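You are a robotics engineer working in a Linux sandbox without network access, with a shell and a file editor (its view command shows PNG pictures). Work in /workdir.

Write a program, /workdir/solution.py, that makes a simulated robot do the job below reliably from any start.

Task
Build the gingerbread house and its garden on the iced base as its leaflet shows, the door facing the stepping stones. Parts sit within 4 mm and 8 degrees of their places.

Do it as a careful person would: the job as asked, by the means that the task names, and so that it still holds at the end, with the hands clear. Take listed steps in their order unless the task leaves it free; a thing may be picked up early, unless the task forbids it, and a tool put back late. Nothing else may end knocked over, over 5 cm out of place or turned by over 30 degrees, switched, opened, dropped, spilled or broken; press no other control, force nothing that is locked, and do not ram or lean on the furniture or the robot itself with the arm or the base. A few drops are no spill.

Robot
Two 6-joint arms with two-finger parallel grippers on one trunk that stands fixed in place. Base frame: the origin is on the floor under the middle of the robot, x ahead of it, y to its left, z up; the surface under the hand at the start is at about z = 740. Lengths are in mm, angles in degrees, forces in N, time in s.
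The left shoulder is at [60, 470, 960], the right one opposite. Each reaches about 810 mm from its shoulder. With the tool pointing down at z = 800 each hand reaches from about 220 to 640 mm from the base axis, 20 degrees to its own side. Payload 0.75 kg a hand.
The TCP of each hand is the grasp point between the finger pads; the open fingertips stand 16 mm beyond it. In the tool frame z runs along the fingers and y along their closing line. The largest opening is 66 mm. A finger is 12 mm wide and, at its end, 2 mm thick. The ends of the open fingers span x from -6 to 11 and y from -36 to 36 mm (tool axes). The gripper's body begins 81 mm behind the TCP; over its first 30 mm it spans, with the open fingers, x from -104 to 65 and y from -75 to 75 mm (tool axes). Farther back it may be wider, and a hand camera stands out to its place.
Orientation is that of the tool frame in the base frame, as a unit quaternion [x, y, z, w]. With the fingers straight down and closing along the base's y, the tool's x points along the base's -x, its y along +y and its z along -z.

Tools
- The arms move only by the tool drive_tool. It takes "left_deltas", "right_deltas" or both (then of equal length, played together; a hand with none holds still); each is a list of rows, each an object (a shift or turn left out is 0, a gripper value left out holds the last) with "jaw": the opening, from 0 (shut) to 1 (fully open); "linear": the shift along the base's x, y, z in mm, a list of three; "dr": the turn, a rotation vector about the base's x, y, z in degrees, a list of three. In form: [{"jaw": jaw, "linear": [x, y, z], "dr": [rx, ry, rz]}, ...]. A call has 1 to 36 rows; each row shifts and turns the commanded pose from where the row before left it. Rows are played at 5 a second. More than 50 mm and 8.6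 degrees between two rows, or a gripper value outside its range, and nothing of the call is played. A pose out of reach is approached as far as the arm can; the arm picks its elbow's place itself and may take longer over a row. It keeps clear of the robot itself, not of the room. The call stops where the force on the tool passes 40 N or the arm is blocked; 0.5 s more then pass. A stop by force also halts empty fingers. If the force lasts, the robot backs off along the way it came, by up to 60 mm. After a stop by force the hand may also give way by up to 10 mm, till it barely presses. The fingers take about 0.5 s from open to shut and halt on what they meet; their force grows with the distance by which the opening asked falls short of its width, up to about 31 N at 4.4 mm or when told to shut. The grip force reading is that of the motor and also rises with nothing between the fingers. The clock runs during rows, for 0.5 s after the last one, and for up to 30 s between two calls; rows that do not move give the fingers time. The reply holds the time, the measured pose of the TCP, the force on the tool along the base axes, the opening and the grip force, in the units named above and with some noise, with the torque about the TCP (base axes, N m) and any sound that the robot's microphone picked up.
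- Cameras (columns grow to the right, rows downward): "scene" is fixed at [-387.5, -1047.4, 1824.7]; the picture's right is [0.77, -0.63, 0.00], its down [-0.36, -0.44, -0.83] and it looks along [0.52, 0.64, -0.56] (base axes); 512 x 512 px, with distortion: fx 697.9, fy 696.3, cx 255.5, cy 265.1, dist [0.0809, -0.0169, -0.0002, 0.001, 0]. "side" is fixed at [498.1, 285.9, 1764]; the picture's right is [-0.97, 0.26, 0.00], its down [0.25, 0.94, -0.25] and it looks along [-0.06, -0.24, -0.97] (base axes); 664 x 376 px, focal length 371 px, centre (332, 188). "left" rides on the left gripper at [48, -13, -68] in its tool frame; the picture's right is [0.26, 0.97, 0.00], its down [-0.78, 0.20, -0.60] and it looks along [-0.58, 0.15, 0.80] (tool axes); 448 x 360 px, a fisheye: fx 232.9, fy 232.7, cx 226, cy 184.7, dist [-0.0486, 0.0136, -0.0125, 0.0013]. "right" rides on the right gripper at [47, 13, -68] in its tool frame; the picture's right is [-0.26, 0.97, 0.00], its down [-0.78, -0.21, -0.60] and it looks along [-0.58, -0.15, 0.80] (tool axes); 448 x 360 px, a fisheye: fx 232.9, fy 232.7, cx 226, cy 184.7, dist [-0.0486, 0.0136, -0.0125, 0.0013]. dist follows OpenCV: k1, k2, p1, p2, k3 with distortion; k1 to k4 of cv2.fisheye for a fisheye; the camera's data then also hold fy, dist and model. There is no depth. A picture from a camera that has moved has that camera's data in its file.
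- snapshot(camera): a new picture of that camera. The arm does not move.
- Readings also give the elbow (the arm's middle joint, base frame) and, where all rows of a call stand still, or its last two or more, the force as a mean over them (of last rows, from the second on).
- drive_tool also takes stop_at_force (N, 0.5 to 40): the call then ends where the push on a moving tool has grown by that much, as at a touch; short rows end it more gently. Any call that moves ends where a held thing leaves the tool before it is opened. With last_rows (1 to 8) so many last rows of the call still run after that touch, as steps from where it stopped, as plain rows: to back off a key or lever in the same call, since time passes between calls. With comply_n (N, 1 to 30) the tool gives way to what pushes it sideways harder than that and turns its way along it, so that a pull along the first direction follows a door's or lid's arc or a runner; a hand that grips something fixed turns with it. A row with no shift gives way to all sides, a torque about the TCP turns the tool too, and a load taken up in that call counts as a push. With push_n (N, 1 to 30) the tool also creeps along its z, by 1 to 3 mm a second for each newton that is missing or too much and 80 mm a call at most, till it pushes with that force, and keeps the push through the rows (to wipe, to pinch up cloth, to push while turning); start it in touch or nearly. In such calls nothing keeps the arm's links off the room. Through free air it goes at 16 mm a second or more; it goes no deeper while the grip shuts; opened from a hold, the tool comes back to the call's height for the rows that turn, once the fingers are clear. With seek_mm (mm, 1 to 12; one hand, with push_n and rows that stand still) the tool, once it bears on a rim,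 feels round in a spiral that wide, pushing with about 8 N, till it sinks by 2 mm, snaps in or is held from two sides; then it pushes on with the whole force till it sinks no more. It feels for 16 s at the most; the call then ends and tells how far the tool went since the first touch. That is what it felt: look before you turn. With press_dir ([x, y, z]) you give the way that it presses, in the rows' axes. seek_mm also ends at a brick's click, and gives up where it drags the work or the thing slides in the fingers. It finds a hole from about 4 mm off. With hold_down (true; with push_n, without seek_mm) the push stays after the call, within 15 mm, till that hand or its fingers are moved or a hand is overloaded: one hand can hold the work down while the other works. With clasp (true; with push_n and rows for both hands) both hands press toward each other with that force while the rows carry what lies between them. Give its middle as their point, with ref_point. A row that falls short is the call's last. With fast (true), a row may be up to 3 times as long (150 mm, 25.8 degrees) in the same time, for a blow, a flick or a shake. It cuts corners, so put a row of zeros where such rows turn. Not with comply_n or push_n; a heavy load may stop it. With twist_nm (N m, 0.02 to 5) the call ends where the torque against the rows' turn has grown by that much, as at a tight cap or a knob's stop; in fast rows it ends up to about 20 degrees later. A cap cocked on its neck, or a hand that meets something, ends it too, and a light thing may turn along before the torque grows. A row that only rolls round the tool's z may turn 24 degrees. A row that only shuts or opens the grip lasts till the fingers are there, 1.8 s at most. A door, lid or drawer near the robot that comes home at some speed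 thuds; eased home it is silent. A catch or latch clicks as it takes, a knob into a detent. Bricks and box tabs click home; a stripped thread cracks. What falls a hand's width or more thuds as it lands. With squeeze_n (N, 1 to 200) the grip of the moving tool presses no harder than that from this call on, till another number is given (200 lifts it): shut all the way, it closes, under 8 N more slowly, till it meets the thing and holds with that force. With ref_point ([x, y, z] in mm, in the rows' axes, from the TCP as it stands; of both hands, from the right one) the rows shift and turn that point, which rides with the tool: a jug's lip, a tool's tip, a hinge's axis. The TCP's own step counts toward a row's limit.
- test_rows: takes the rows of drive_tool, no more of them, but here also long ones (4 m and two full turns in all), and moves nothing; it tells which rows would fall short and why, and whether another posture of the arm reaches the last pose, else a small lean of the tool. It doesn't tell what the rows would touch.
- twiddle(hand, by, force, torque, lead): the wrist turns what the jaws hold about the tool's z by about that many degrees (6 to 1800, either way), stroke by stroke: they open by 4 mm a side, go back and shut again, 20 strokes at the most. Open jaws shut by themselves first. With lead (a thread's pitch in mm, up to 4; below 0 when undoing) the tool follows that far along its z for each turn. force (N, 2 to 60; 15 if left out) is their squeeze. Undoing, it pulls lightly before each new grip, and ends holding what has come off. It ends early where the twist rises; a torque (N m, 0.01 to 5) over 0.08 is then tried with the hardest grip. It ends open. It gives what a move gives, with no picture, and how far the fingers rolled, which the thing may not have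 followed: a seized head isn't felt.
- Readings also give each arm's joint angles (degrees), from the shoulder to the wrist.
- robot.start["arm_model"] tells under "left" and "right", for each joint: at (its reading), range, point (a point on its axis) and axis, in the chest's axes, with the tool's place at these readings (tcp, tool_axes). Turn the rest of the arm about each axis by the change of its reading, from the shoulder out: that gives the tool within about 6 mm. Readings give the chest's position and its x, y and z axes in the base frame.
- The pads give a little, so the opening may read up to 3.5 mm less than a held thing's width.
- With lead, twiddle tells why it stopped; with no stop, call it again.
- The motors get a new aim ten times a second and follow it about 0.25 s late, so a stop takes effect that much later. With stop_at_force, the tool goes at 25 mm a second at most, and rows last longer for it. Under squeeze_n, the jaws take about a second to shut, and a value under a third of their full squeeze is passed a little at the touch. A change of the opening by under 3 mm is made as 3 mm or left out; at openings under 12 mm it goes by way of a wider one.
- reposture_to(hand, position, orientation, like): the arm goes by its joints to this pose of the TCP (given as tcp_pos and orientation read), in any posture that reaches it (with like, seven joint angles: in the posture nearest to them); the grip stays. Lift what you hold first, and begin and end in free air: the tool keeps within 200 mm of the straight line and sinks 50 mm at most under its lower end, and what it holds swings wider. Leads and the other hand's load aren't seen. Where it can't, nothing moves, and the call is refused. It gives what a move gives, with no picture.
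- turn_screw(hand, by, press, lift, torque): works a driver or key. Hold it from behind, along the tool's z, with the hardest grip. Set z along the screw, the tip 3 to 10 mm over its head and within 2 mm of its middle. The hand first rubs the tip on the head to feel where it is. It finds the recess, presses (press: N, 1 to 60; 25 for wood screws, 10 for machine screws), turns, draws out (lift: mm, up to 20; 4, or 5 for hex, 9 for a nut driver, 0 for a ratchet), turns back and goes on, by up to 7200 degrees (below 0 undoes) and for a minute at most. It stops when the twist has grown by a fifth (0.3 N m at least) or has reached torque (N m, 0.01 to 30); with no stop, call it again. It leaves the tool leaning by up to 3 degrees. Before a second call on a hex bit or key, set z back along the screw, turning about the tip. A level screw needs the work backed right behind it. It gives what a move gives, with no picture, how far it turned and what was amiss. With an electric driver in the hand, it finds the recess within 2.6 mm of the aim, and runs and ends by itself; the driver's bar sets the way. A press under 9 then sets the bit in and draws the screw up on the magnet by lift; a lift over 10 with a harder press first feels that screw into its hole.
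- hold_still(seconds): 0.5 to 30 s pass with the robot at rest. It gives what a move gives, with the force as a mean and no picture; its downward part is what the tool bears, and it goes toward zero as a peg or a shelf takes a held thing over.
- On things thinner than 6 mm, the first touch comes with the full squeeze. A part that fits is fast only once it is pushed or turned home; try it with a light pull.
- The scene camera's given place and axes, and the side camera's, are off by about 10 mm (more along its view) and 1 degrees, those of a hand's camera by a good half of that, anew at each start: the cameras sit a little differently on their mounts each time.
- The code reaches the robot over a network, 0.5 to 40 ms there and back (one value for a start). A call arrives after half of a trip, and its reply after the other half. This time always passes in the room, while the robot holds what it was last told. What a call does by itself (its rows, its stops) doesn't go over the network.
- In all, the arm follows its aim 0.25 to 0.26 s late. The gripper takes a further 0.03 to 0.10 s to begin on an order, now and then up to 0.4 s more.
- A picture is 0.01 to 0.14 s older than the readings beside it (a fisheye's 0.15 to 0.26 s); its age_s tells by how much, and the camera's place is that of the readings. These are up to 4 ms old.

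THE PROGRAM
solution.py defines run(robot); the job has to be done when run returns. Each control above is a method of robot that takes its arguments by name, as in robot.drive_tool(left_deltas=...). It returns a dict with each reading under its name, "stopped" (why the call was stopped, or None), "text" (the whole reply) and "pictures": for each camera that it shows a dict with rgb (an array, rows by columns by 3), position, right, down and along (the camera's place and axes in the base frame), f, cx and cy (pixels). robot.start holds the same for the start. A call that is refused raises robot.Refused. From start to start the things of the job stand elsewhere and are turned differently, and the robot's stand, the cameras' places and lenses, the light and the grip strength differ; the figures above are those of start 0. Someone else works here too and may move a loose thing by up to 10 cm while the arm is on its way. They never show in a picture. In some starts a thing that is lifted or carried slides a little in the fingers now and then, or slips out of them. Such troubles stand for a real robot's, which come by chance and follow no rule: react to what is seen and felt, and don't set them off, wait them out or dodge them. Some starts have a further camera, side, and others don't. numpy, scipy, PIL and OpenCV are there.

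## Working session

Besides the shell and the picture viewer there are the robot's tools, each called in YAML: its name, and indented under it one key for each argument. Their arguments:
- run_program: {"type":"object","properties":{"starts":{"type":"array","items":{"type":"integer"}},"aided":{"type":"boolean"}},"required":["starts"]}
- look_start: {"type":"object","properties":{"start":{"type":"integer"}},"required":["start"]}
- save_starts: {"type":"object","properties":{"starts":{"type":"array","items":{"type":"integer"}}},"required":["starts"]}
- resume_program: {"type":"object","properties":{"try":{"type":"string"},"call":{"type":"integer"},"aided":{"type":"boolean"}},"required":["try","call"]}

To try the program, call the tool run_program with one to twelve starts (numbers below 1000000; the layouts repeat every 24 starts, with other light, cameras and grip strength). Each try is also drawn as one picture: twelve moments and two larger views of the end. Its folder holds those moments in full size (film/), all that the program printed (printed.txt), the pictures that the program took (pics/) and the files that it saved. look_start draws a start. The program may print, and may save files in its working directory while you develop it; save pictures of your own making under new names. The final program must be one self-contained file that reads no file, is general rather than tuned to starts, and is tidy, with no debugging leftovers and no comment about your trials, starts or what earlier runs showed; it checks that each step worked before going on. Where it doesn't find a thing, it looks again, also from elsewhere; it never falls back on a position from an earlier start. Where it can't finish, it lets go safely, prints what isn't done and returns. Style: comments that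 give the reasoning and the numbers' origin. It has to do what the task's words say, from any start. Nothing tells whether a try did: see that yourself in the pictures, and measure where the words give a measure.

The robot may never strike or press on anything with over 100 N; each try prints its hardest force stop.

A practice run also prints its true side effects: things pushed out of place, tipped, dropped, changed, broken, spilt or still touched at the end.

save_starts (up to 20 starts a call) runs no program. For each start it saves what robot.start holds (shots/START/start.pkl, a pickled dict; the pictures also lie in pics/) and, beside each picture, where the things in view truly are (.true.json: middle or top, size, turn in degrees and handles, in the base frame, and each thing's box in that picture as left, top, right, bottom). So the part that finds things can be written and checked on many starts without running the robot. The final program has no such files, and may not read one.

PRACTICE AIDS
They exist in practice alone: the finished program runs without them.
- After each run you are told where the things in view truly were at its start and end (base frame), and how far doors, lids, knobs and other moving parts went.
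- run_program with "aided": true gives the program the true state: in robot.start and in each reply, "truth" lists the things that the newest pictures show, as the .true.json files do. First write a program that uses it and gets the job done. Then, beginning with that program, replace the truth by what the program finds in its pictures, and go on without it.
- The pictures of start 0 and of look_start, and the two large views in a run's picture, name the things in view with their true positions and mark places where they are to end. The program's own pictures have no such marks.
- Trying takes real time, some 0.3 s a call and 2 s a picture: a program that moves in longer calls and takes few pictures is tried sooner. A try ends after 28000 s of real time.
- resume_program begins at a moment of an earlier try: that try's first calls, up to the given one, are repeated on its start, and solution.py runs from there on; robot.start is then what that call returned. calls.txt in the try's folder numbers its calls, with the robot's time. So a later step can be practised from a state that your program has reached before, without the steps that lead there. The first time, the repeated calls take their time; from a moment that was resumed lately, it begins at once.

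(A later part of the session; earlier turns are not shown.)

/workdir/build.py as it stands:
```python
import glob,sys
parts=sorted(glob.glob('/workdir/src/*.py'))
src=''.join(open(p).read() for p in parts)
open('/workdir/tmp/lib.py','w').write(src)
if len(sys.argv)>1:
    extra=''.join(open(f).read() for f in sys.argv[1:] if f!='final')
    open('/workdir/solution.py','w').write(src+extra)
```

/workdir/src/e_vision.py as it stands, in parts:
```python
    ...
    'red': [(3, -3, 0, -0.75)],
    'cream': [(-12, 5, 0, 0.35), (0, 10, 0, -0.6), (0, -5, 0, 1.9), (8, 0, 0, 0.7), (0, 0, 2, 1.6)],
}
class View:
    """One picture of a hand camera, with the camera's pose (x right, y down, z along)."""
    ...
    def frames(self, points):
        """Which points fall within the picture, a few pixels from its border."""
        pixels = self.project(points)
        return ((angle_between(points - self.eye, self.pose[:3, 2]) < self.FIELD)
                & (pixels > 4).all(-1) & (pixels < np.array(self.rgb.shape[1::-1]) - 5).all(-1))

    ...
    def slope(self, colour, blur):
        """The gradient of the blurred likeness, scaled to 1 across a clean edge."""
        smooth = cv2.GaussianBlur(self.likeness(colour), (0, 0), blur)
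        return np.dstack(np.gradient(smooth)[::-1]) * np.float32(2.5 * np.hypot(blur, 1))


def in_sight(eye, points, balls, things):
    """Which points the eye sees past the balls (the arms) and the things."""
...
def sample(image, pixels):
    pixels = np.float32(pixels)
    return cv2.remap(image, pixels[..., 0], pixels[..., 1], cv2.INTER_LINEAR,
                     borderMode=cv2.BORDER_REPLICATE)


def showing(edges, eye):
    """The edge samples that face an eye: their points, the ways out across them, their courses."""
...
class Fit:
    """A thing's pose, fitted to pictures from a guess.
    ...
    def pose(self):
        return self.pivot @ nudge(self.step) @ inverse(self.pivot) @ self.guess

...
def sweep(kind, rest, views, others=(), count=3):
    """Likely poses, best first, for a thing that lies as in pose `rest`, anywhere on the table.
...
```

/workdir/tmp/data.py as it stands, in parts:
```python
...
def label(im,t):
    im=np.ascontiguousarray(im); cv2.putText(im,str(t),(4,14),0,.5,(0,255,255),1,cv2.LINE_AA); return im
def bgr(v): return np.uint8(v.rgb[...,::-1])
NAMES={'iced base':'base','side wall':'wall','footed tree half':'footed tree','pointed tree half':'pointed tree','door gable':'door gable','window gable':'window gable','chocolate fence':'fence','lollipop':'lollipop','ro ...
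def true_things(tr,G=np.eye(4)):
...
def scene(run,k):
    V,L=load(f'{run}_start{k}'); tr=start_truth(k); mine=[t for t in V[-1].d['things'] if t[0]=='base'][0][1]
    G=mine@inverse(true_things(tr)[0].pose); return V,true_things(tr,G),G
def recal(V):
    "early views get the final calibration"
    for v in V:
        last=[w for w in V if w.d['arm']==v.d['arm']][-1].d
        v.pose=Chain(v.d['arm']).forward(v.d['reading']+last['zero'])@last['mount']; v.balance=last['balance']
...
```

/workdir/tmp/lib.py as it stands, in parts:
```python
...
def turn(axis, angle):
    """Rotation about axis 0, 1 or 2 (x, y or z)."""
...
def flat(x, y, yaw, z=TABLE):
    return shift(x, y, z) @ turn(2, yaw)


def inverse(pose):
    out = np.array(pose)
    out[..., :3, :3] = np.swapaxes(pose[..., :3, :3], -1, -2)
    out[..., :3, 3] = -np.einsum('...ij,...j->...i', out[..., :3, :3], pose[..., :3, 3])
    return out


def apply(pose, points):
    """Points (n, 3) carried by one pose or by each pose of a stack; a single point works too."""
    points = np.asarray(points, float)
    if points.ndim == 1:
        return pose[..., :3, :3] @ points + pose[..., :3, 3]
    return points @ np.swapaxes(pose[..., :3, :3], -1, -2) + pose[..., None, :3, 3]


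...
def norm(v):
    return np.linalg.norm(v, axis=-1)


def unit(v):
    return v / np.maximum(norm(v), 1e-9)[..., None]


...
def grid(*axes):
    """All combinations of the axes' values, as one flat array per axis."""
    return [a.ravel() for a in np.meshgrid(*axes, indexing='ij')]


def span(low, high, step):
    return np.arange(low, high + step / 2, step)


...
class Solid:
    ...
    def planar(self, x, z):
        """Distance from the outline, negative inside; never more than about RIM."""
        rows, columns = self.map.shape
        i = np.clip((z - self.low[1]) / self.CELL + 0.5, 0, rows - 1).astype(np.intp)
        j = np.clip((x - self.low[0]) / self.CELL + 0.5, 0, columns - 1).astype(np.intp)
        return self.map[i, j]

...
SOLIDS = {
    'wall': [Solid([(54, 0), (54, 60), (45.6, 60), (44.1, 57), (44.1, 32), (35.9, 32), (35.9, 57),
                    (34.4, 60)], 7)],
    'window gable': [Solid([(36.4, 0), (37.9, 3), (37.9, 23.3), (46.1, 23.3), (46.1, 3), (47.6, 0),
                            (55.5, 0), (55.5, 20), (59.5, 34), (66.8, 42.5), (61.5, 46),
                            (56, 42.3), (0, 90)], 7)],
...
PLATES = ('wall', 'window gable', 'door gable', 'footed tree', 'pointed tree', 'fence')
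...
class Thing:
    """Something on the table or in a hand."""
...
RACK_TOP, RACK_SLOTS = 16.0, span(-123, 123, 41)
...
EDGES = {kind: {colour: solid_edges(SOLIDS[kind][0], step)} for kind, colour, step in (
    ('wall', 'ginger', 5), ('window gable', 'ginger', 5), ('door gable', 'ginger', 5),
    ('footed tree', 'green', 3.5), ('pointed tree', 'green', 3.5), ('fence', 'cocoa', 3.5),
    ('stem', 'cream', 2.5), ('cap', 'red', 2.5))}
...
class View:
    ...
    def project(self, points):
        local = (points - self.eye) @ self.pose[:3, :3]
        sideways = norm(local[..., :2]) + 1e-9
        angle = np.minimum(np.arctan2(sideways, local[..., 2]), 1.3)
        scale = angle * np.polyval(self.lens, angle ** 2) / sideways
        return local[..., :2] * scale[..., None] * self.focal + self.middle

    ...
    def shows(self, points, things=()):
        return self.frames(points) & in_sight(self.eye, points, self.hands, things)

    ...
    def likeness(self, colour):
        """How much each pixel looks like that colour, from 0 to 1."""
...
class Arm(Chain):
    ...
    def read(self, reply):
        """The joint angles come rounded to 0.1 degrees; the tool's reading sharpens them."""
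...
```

View /workdir/tmp/a.png

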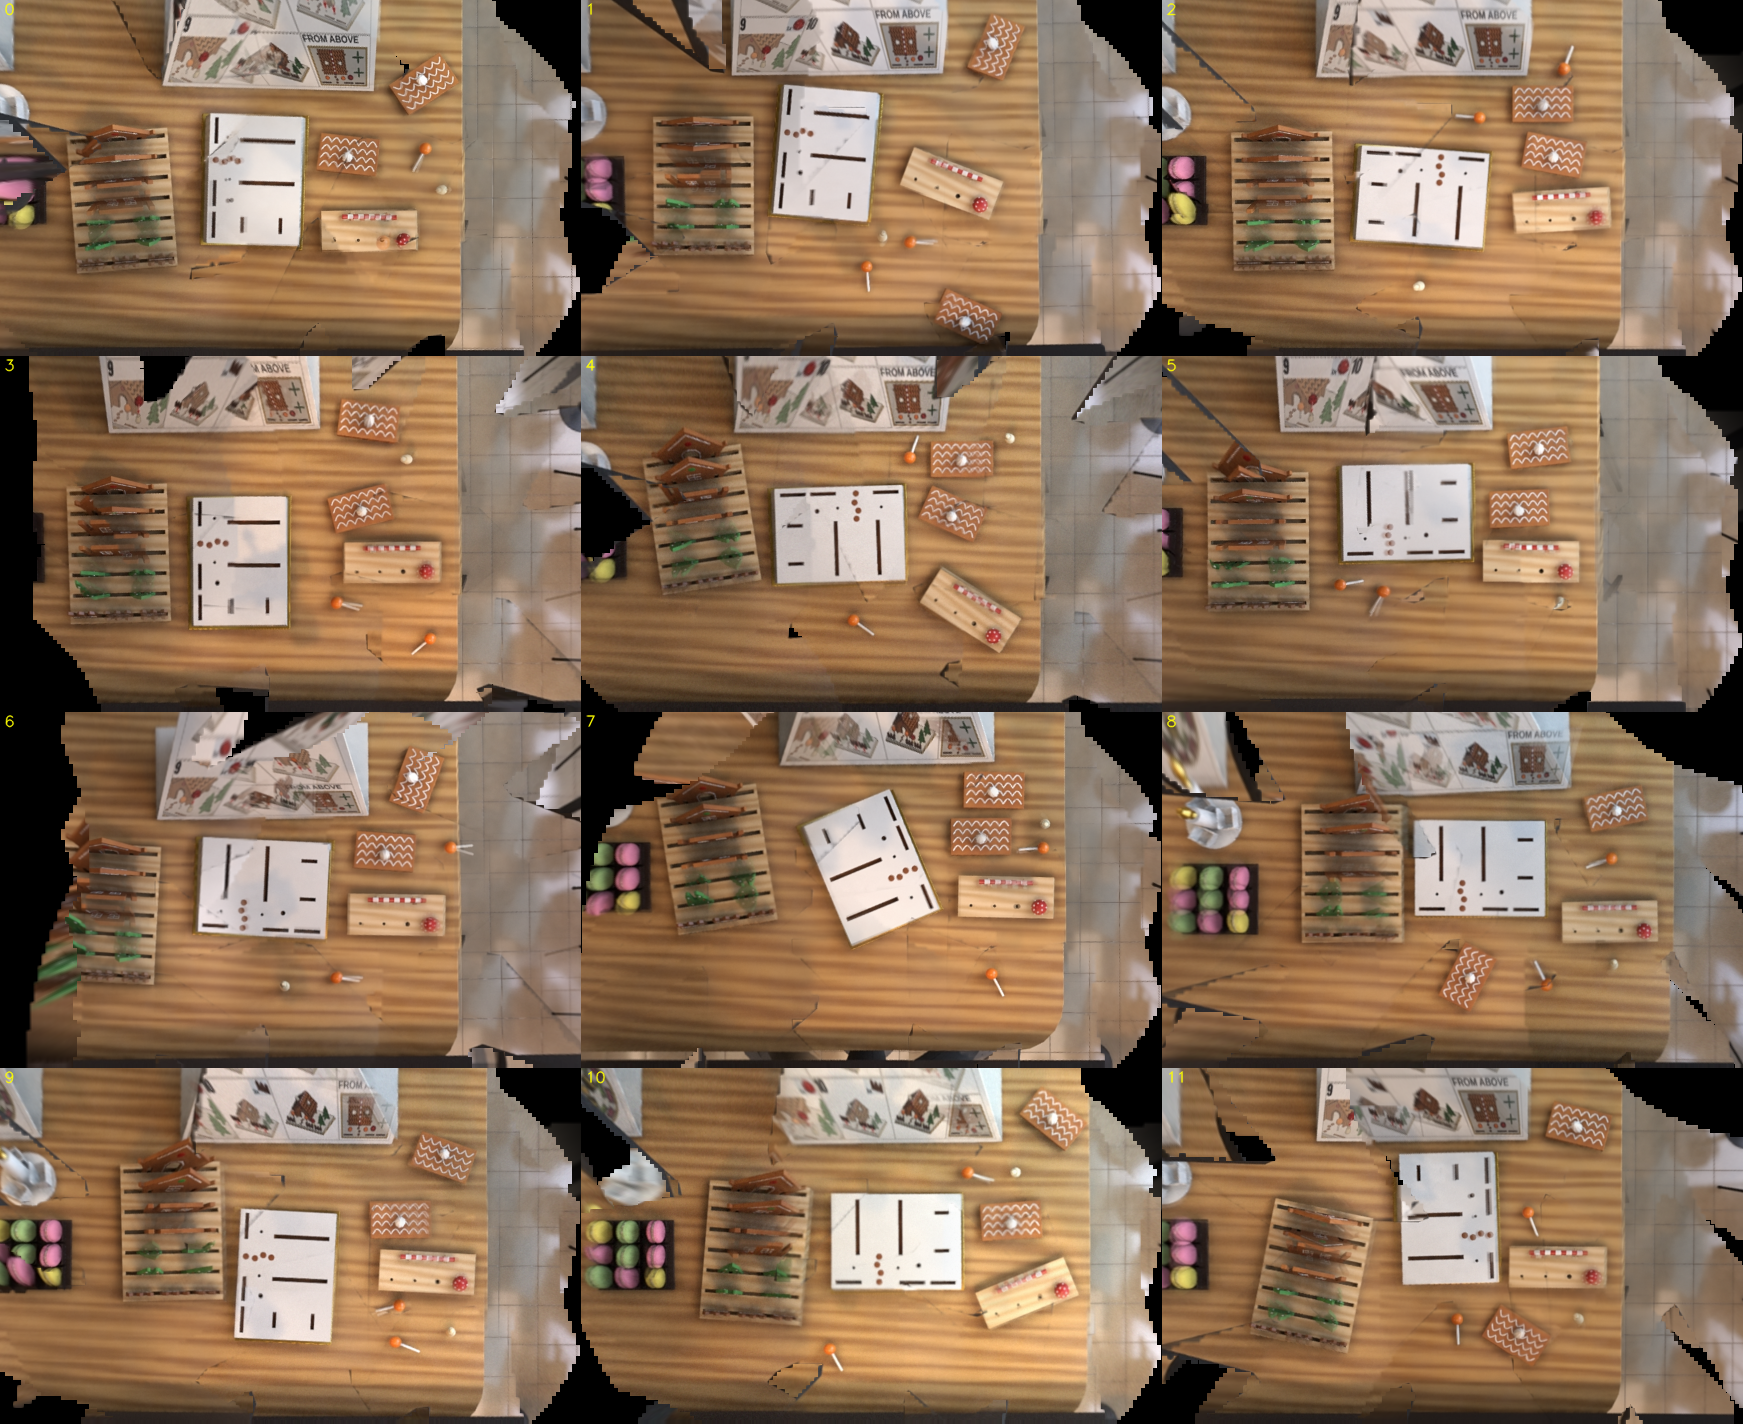

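```bash
cd /workdir/tmp; cat >> data.py <<'EOF'
STEM={k:(860-2*(y-356*(k//3)),560-2*(x-581*(k%3))) for k,(x,y) in enumerate([(441,189),(883,237),(1419,286),(406,459),(1010,438),(1560,603),(285,986),(1045,823),(1614,964),(452,1331),(1016,1172),(1578,1318)])}
def zoom(v,im,P,r=20,k=4):
    p=v.project(np.array([P],float))[0]; return cv2.resize(cv2.getRectSubPix(im,(2*r,2*r),(float(p[0]),float(p[1]))),None,fx=k,fy=k,interpolation=cv2.INTER_NEAREST)
EOF
python3 -c "
from data import *
ims=[[],[],[],[]]
for k in range(12):
    V,T,G=scene('020',k); recal(V); P=np.array([*STEM[k],758.])
    W=sorted([v for v in V[-10:] if v.shows(P[None])[0]],key=lambda v:norm(v.eye-P))[:2]
    for j,v in enumerate((W+W)[:2]):
        ims[2*j].append(label(zoom(v,bgr(v),P,18),k)); ims[2*j+1].append(zoom(v,np.uint8(255*np.dstack([v.likeness('cream')]*3)),P,18))
tile(sum(ims,[]),12)"
```

```text
(no output)
```

View /workdir/tmp/a.png

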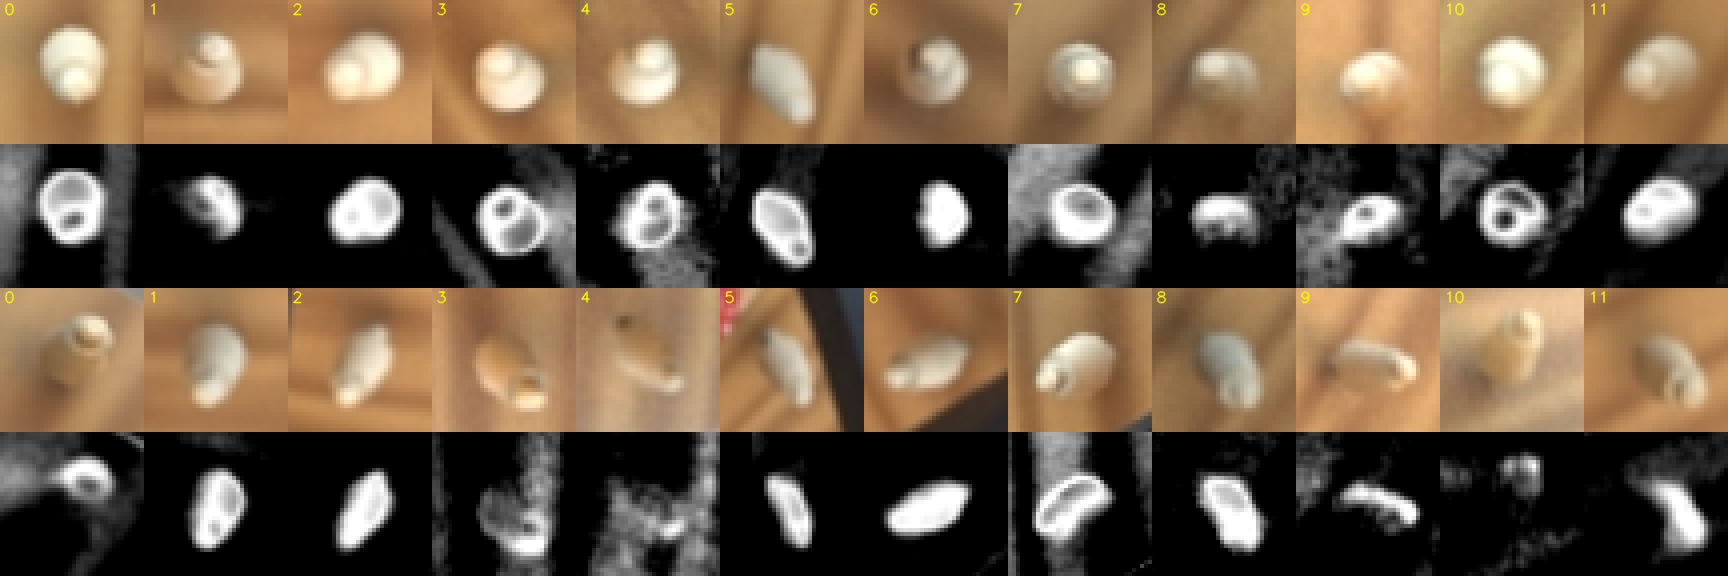

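```bash
cd /workdir; python3 - <<'EOF'
p='src/e_vision.py'; s=open(p).read()
s=s.replace("[(-12, 5, 0, 0.35), (0, 10, 0, -0.6), (0, -5, 0, 1.9), (8, 0, 0, 0.7), (0, 0, 2, 1.6)]","[(-5, -2, 0.3, 1.25), (0, 10, 0, -0.35), (8, 0, 0, 0.8), (0, 0, 2, 1.6)]")
s+='''

def agreements(kind, poses, views, others=(), blur=2.0):
    """For poses that lie close together: the length of edge, in samples, that the views bear out."""
    scores, middle = np.zeros(len(poses)), poses[len(poses) // 2]
    for view in views:
        for colour, edges in EDGES[kind].items():
            points, out, _ = showing(edges, apply(inverse(middle), view.eye))
            spots = apply(poses, points)
            seen = view.frames(spots) & in_sight(view.eye, apply(middle, points + 0.8 * out),
                                                 view.hands[:0], others)
            if seen.any():
                pixels = view.project(spots)
                out = unit(view.project(apply(poses, points + 0.1 * out)) - pixels)
                scores -= (seen * (sample(view.slope(colour, blur), pixels) * out).sum(-1)).sum(1)
    return scores
'''
open(p,'w').write(s)
EOF
python3 build.py; cd tmp; cat > d2.py <<'EOF'
from data import *
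import sys,lib
_s=View.slope
def sl(s,c,b):
    if (c,b) not in s.maps: s.maps[c,b]=_s(s,c,b)
    return s.maps[c,b]
View.slope=sl
COUNT={'wall':2,'window gable':1,'door gable':1,'footed tree':2,'pointed tree':2,'fence':3}
for k in map(int,sys.argv[1:]):
    V,T,G=scene('020',k); recal(V); V=V[-10:]; base=T[0]; t0=time.time()
    F=[Fit('rack',p,V,[3,3,.3,.1,.1,2],[base]) for p in sweep('rack',flat(0,0,0),V,[base])]
    f=max(F,key=lambda f:f.match); rack=Thing('rack',f.pose); W=sorted(V,key=lambda v:norm(v.eye-rack.centre))[:4]
    w=sorted([t for t in T if t.kind=='wall'],key=lambda t:t.pose[0,3])[0]
    print(k,'rack',[round(f.match,2) for f in F],rack.centre-w.centre,end=' ')
    C=[]
    for kind in PLATES:
        half=93-SOLIDS[kind][0].size[0]+10
        y,lean=grid(span(-half,half,2.5),(-6,0,6))
        for x in RACK_SLOTS:
            P=rack.pose@flat(x,y,90,5)@turn(0,lean); s=agreements(kind,P,W,[rack])
            for _ in range(3 if kind=='fence' else 2 if 'tree' in kind else 1):
                i=s.argmax(); C.append((s[i],kind,P[i],x,y[i])); s[np.abs(y-y[i])<45]=-1e9
    t1=time.time(); found=[]
    for kind in PLATES:
        c=sorted([c for c in C if c[1]==kind],key=lambda c:-c[0])[:COUNT[kind]+2]
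        print('\n   ',kind,end=': ')
        for s,_,p,x,y in c:
            f=Fit(kind,p,W,[3,.5,.5,3,1,1],[rack],p); d=min((norm(t.centre-Thing(kind,f.pose).centre),t.kind) for t in T)
            print('%s x%4d s%3.0f n%3d m%.2f d%.0f |'%('OK' if d[1]==kind and d[0]<10 else '--',x,s,f.count,f.match,d[0]),end=' ')
    print(round(t1-t0,1),round(time.time()-t1,1))
EOF
python3 d2.py 0 4 6 7
```

```text
0 rack [np.float64(0.56), np.float64(0.49), np.float64(0.5)] [ -1.21  -1.08 -27.61] 
    wall: OK x  41 s163 n280 m0.58 d2 | OK x   0 s142 n243 m0.69 d1 | -- x-123 s 73 n210 m0.36 d32 | -- x  82 s 57 n229 m0.26 d17 | 
    window gable: -- x 123 s110 n173 m0.65 d2 | OK x  82 s 89 n200 m0.53 d1 | -- x  41 s 74 n239 m0.20 d15 | 
    door gable: OK x 123 s117 n211 m0.56 d2 | -- x  82 s 93 n236 m0.45 d2 | -- x  41 s 75 n277 m0.20 d15 | 
    footed tree: OK x -41 s168 n257 m0.71 d1 | -- x -41 s141 n192 m0.56 d5 | -- x -82 s131 n184 m0.49 d5 | OK x -82 s 86 n146 m0.70 d2 | 
    pointed tree: OK x -41 s137 n171 m0.71 d3 | OK x -82 s136 n165 m0.67 d1 | -- x -41 s126 n210 m0.42 d6 | -- x -82 s 92 n130 m0.58 d8 | 
    fence: OK x-123 s 73 n140 m0.60 d2 | OK x-123 s 59 n140 m0.48 d2 | -- x-123 s 53 n124 m0.51 d10 | -- x   0 s 50 n187 m0.28 d34 | -- x  41 s 38 n190 m0.33 d31 | 2.3 0.7
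4 rack [np.float64(0.55), np.float64(0.52), np.float64(0.47)] [ -0.88  -1.31 -28.46] 
    wall: OK x   0 s 94 n215 m0.59 d1 | OK x -41 s 82 n195 m0.55 d2 | -- x 123 s 54 n183 m0.29 d32 | -- x -82 s 50 n221 m0.18 d19 | 
    window gable: -- x-123 s116 n194 m0.53 d3 | OK x -82 s 77 n190 m0.54 d2 | -- x   0 s 57 n185 m0.31 d15 | 
    door gable: OK x-123 s126 n236 m0.47 d3 | -- x -82 s 85 n231 m0.46 d2 | -- x 123 s 59 n203 m0.32 d38 | 
    footed tree: OK x  41 s134 n209 m0.61 d2 | -- x  82 s103 n185 m0.31 d6 | -- x  41 s 88 n131 m0.37 d6 | OK x  82 s 78 n117 m0.55 d2 | 
    pointed tree: OK x  82 s115 n157 m0.65 d1 | OK x  41 s 93 n128 m0.53 d1 | -- x  41 s 71 n158 m0.25 d6 | -- x  82 s 63 n109 m0.39 d5 | 
    fence: OK x 123 s 82 n151 m0.60 d2 | OK x 123 s 74 n127 m0.60 d2 | OK x 123 s 37 n 92 m0.65 d2 | -- x-123 s 26 n152 m0.17 d44 | -- x -41 s 24 n157 m0.22 d32 | 2.2 0.7
6 rack [np.float64(0.56), np.float64(0.45), np.float64(0.49)] [  3.12   0.07 -28.05] 
    wall: OK x -41 s 71 n116 m0.60 d3 | OK x   0 s 70 n116 m0.65 d4 | -- x 123 s 40 n132 m0.30 d33 | -- x -82 s 36 n168 m0.25 d32 | 
    window gable: -- x-123 s 79 n112 m0.75 d4 | OK x -82 s 66 n112 m0.62 d4 | -- x 123 s 36 n110 m0.23 d39 | 
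    door gable: OK x-123 s 90 n133 m0.71 d4 | -- x -82 s 75 n135 m0.53 d4 | -- x 123 s 44 n127 m0.22 d37 | 
    footed tree: OK x  41 s118 n208 m0.66 d4 | -- x  82 s 81 n119 m0.48 d7 | -- x  41 s 28 n 36 m0.55 d7 | OK x  82 s 26 n 30 m0.84 d4 | 
    pointed tree: OK x  82 s 87 n109 m0.69 d3 | -- x  41 s 82 n168 m0.46 d6 | OK x  41 s 36 n 37 m0.61 d5 | -- x  82 s 34 n 38 m0.48 d6 | 
    fence: OK x 123 s 46 n 95 m0.44 d3 | -- x   0 s 34 n142 m0.25 d44 | OK x 123 s 31 n 88 m0.41 d4 | -- x -41 s 26 n142 m0.21 d28 | -- x-123 s 25 n106 m0.24 d42 | 2.1 0.7
7 rack [np.float64(0.57), np.float64(0.58), np.float64(0.41)] [ 41.76   6.75 -27.86] 
    wall: OK x  41 s 71 n114 m0.61 d2 | OK x   0 s 52 n 73 m0.65 d2 | -- x -41 s 36 n 85 m0.32 d17 | -- x -82 s 23 n 82 m0.20 d17 | 
    window gable: OK x -41 s 62 n 78 m0.56 d2 | -- x   0 s 44 n 65 m0.42 d16 | -- x  41 s 43 n 97 m0.36 d15 | 
    door gable: -- x -41 s 69 n 88 m0.55 d2 | -- x  41 s 49 n118 m0.35 d15 | -- x   0 s 48 n 74 m0.40 d16 | 
    footed tree: OK x  82 s 93 n137 m0.58 d2 | -- x 123 s 71 n120 m0.27 d5 | -- x  82 s 47 n 41 m0.45 d6 | OK x 123 s 44 n 63 m0.63 d3 | 
    pointed tree: OK x 123 s 86 n100 m0.64 d2 | -- x  82 s 52 n122 m0.29 d6 | OK x  82 s 51 n 43 m0.48 d4 | -- x 123 s 35 n 65 m0.28 d7 | 
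    fence: -- x  41 s 25 n121 m0.34 d32 | -- x  41 s 21 n 65 m0.44 d45 | -- x -41 s 17 n 44 m0.21 d54 | -- x -41 s 17 n 77 m0.19 d69 | -- x   0 s 15 n 64 m0.52 d65 | 2.0 0.6
```

```bash
cd /workdir/tmp; cat > d3.py <<'EOF'
from data import *
rows={}
for k in range(12):
    V,T,G=scene('020',k); recal(V)
    for t in T:
        if t.kind not in PLATES: continue
        for v in V:
            e=apply(inverse(t.pose),v.eye)-t.middle; side=int(np.sign((v.eye-t.centre)[0]))
            x,z=np.meshgrid(span(-70,70,.8),span(0,95,.8)[::-1]); P=apply(t.pose,np.stack([x,0*x+np.sign(e[1])*3.5,z],-1).reshape(-1,3)).reshape(*x.shape,3)
            s=SOLIDS[t.kind][0]; ins=s.planar(x[::8,::8],z[::8,::8])<-1
            q=abs(unit(e)[1])/norm(e)*v.shows(P[::8,::8][ins],[o for o in T if o is not t]).mean()
            if q>0: rows.setdefault((t.kind,side),[]).append((q,k,np.uint8(sample(v.rgb,v.project(P))[...,::-1])))
ims=[]
for kind in ('wall','window gable','door gable','fence','pointed tree'):
    for side in (-1,1):
        for q,k,im in sorted(rows[kind,side],key=lambda r:-r[0])[:3]: ims.append(label(cv2.resize(im,None,fx=1.5,fy=1.5),f'{kind[:6]} {side} s{k}'))
tile(ims,6)
EOF
python3 d3.py
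```

```text
(no output)
```

View /workdir/tmp/a.png

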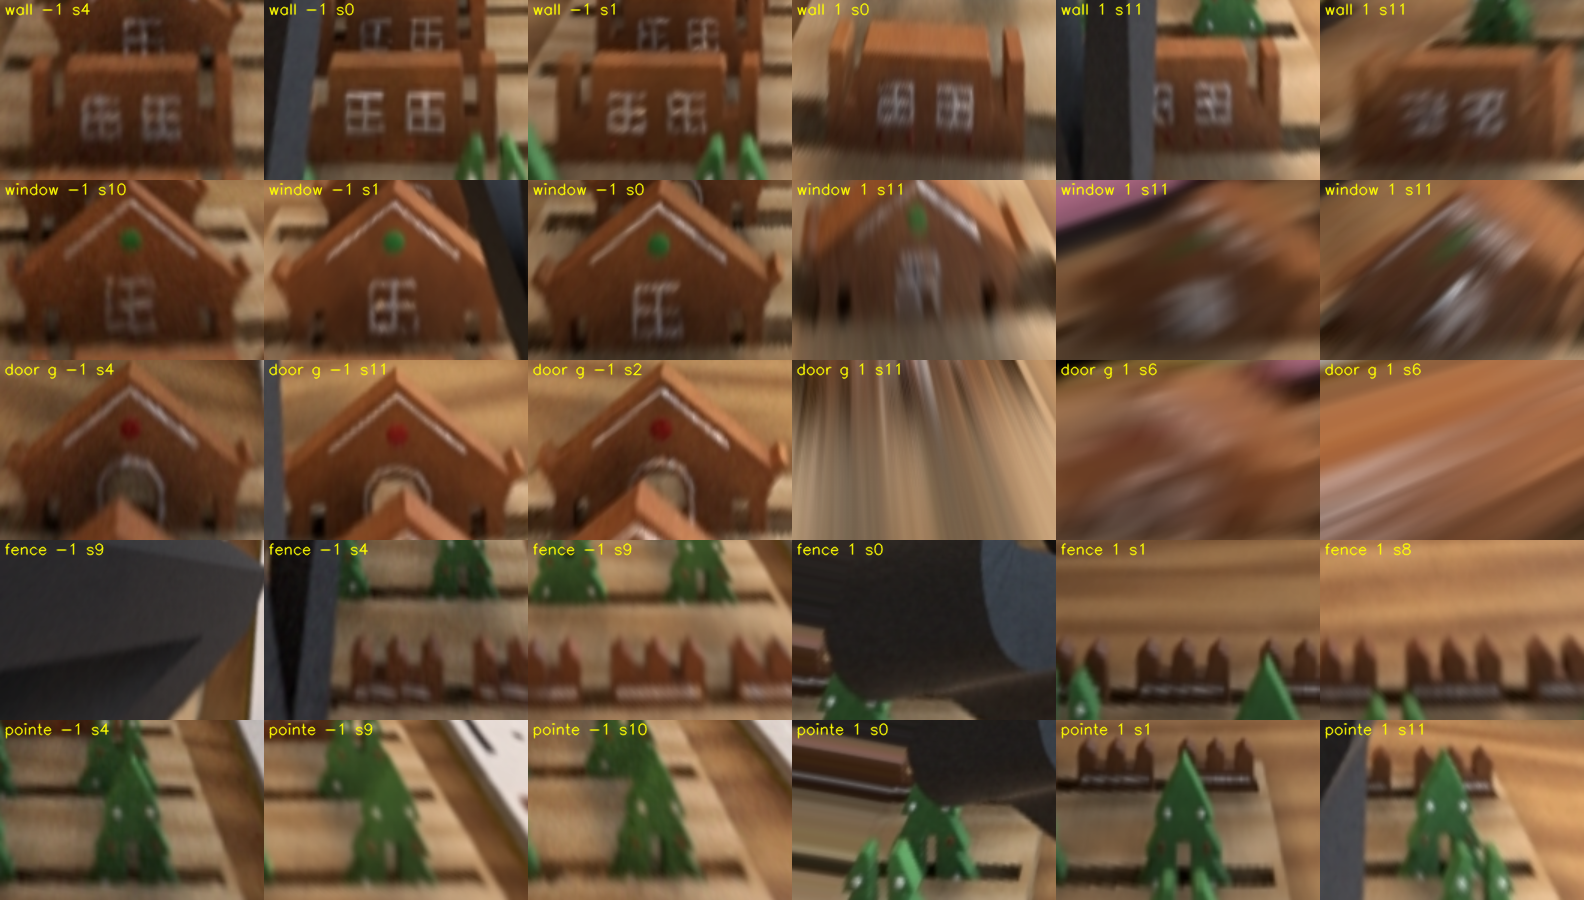

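```bash
cd /workdir/tmp; cat > d4.py <<'EOF'
from data import *
V,T,G=scene('020',6); recal(V)
ims=[]
for a,H in ((125,270),):
  for v in [V[12],V[19],V[5],V[7],V[2],V[4]]:
    im=bgr(v).copy(); x0=651
    for y in (245,-175):
        for P in (np.linspace([x0,y,740],[x0+a,y,740+H],30),np.linspace([x0+2*a,y,740],[x0+a,y,740+H],30)):
            for p in v.project(P): cv2.circle(im,tuple(np.int32(p)),1,(0,255,0),-1)
    for P in (np.linspace([x0,245,740],[x0,-175,740],30),np.linspace([x0+a,245,740+H],[x0+a,-175,740+H],30)):
        for p in v.project(P): cv2.circle(im,tuple(np.int32(p)),1,(255,0,0),-1)
    ims.append(im)
tile(ims,3)
EOF
python3 d4.py
```

```text
(no output)
```

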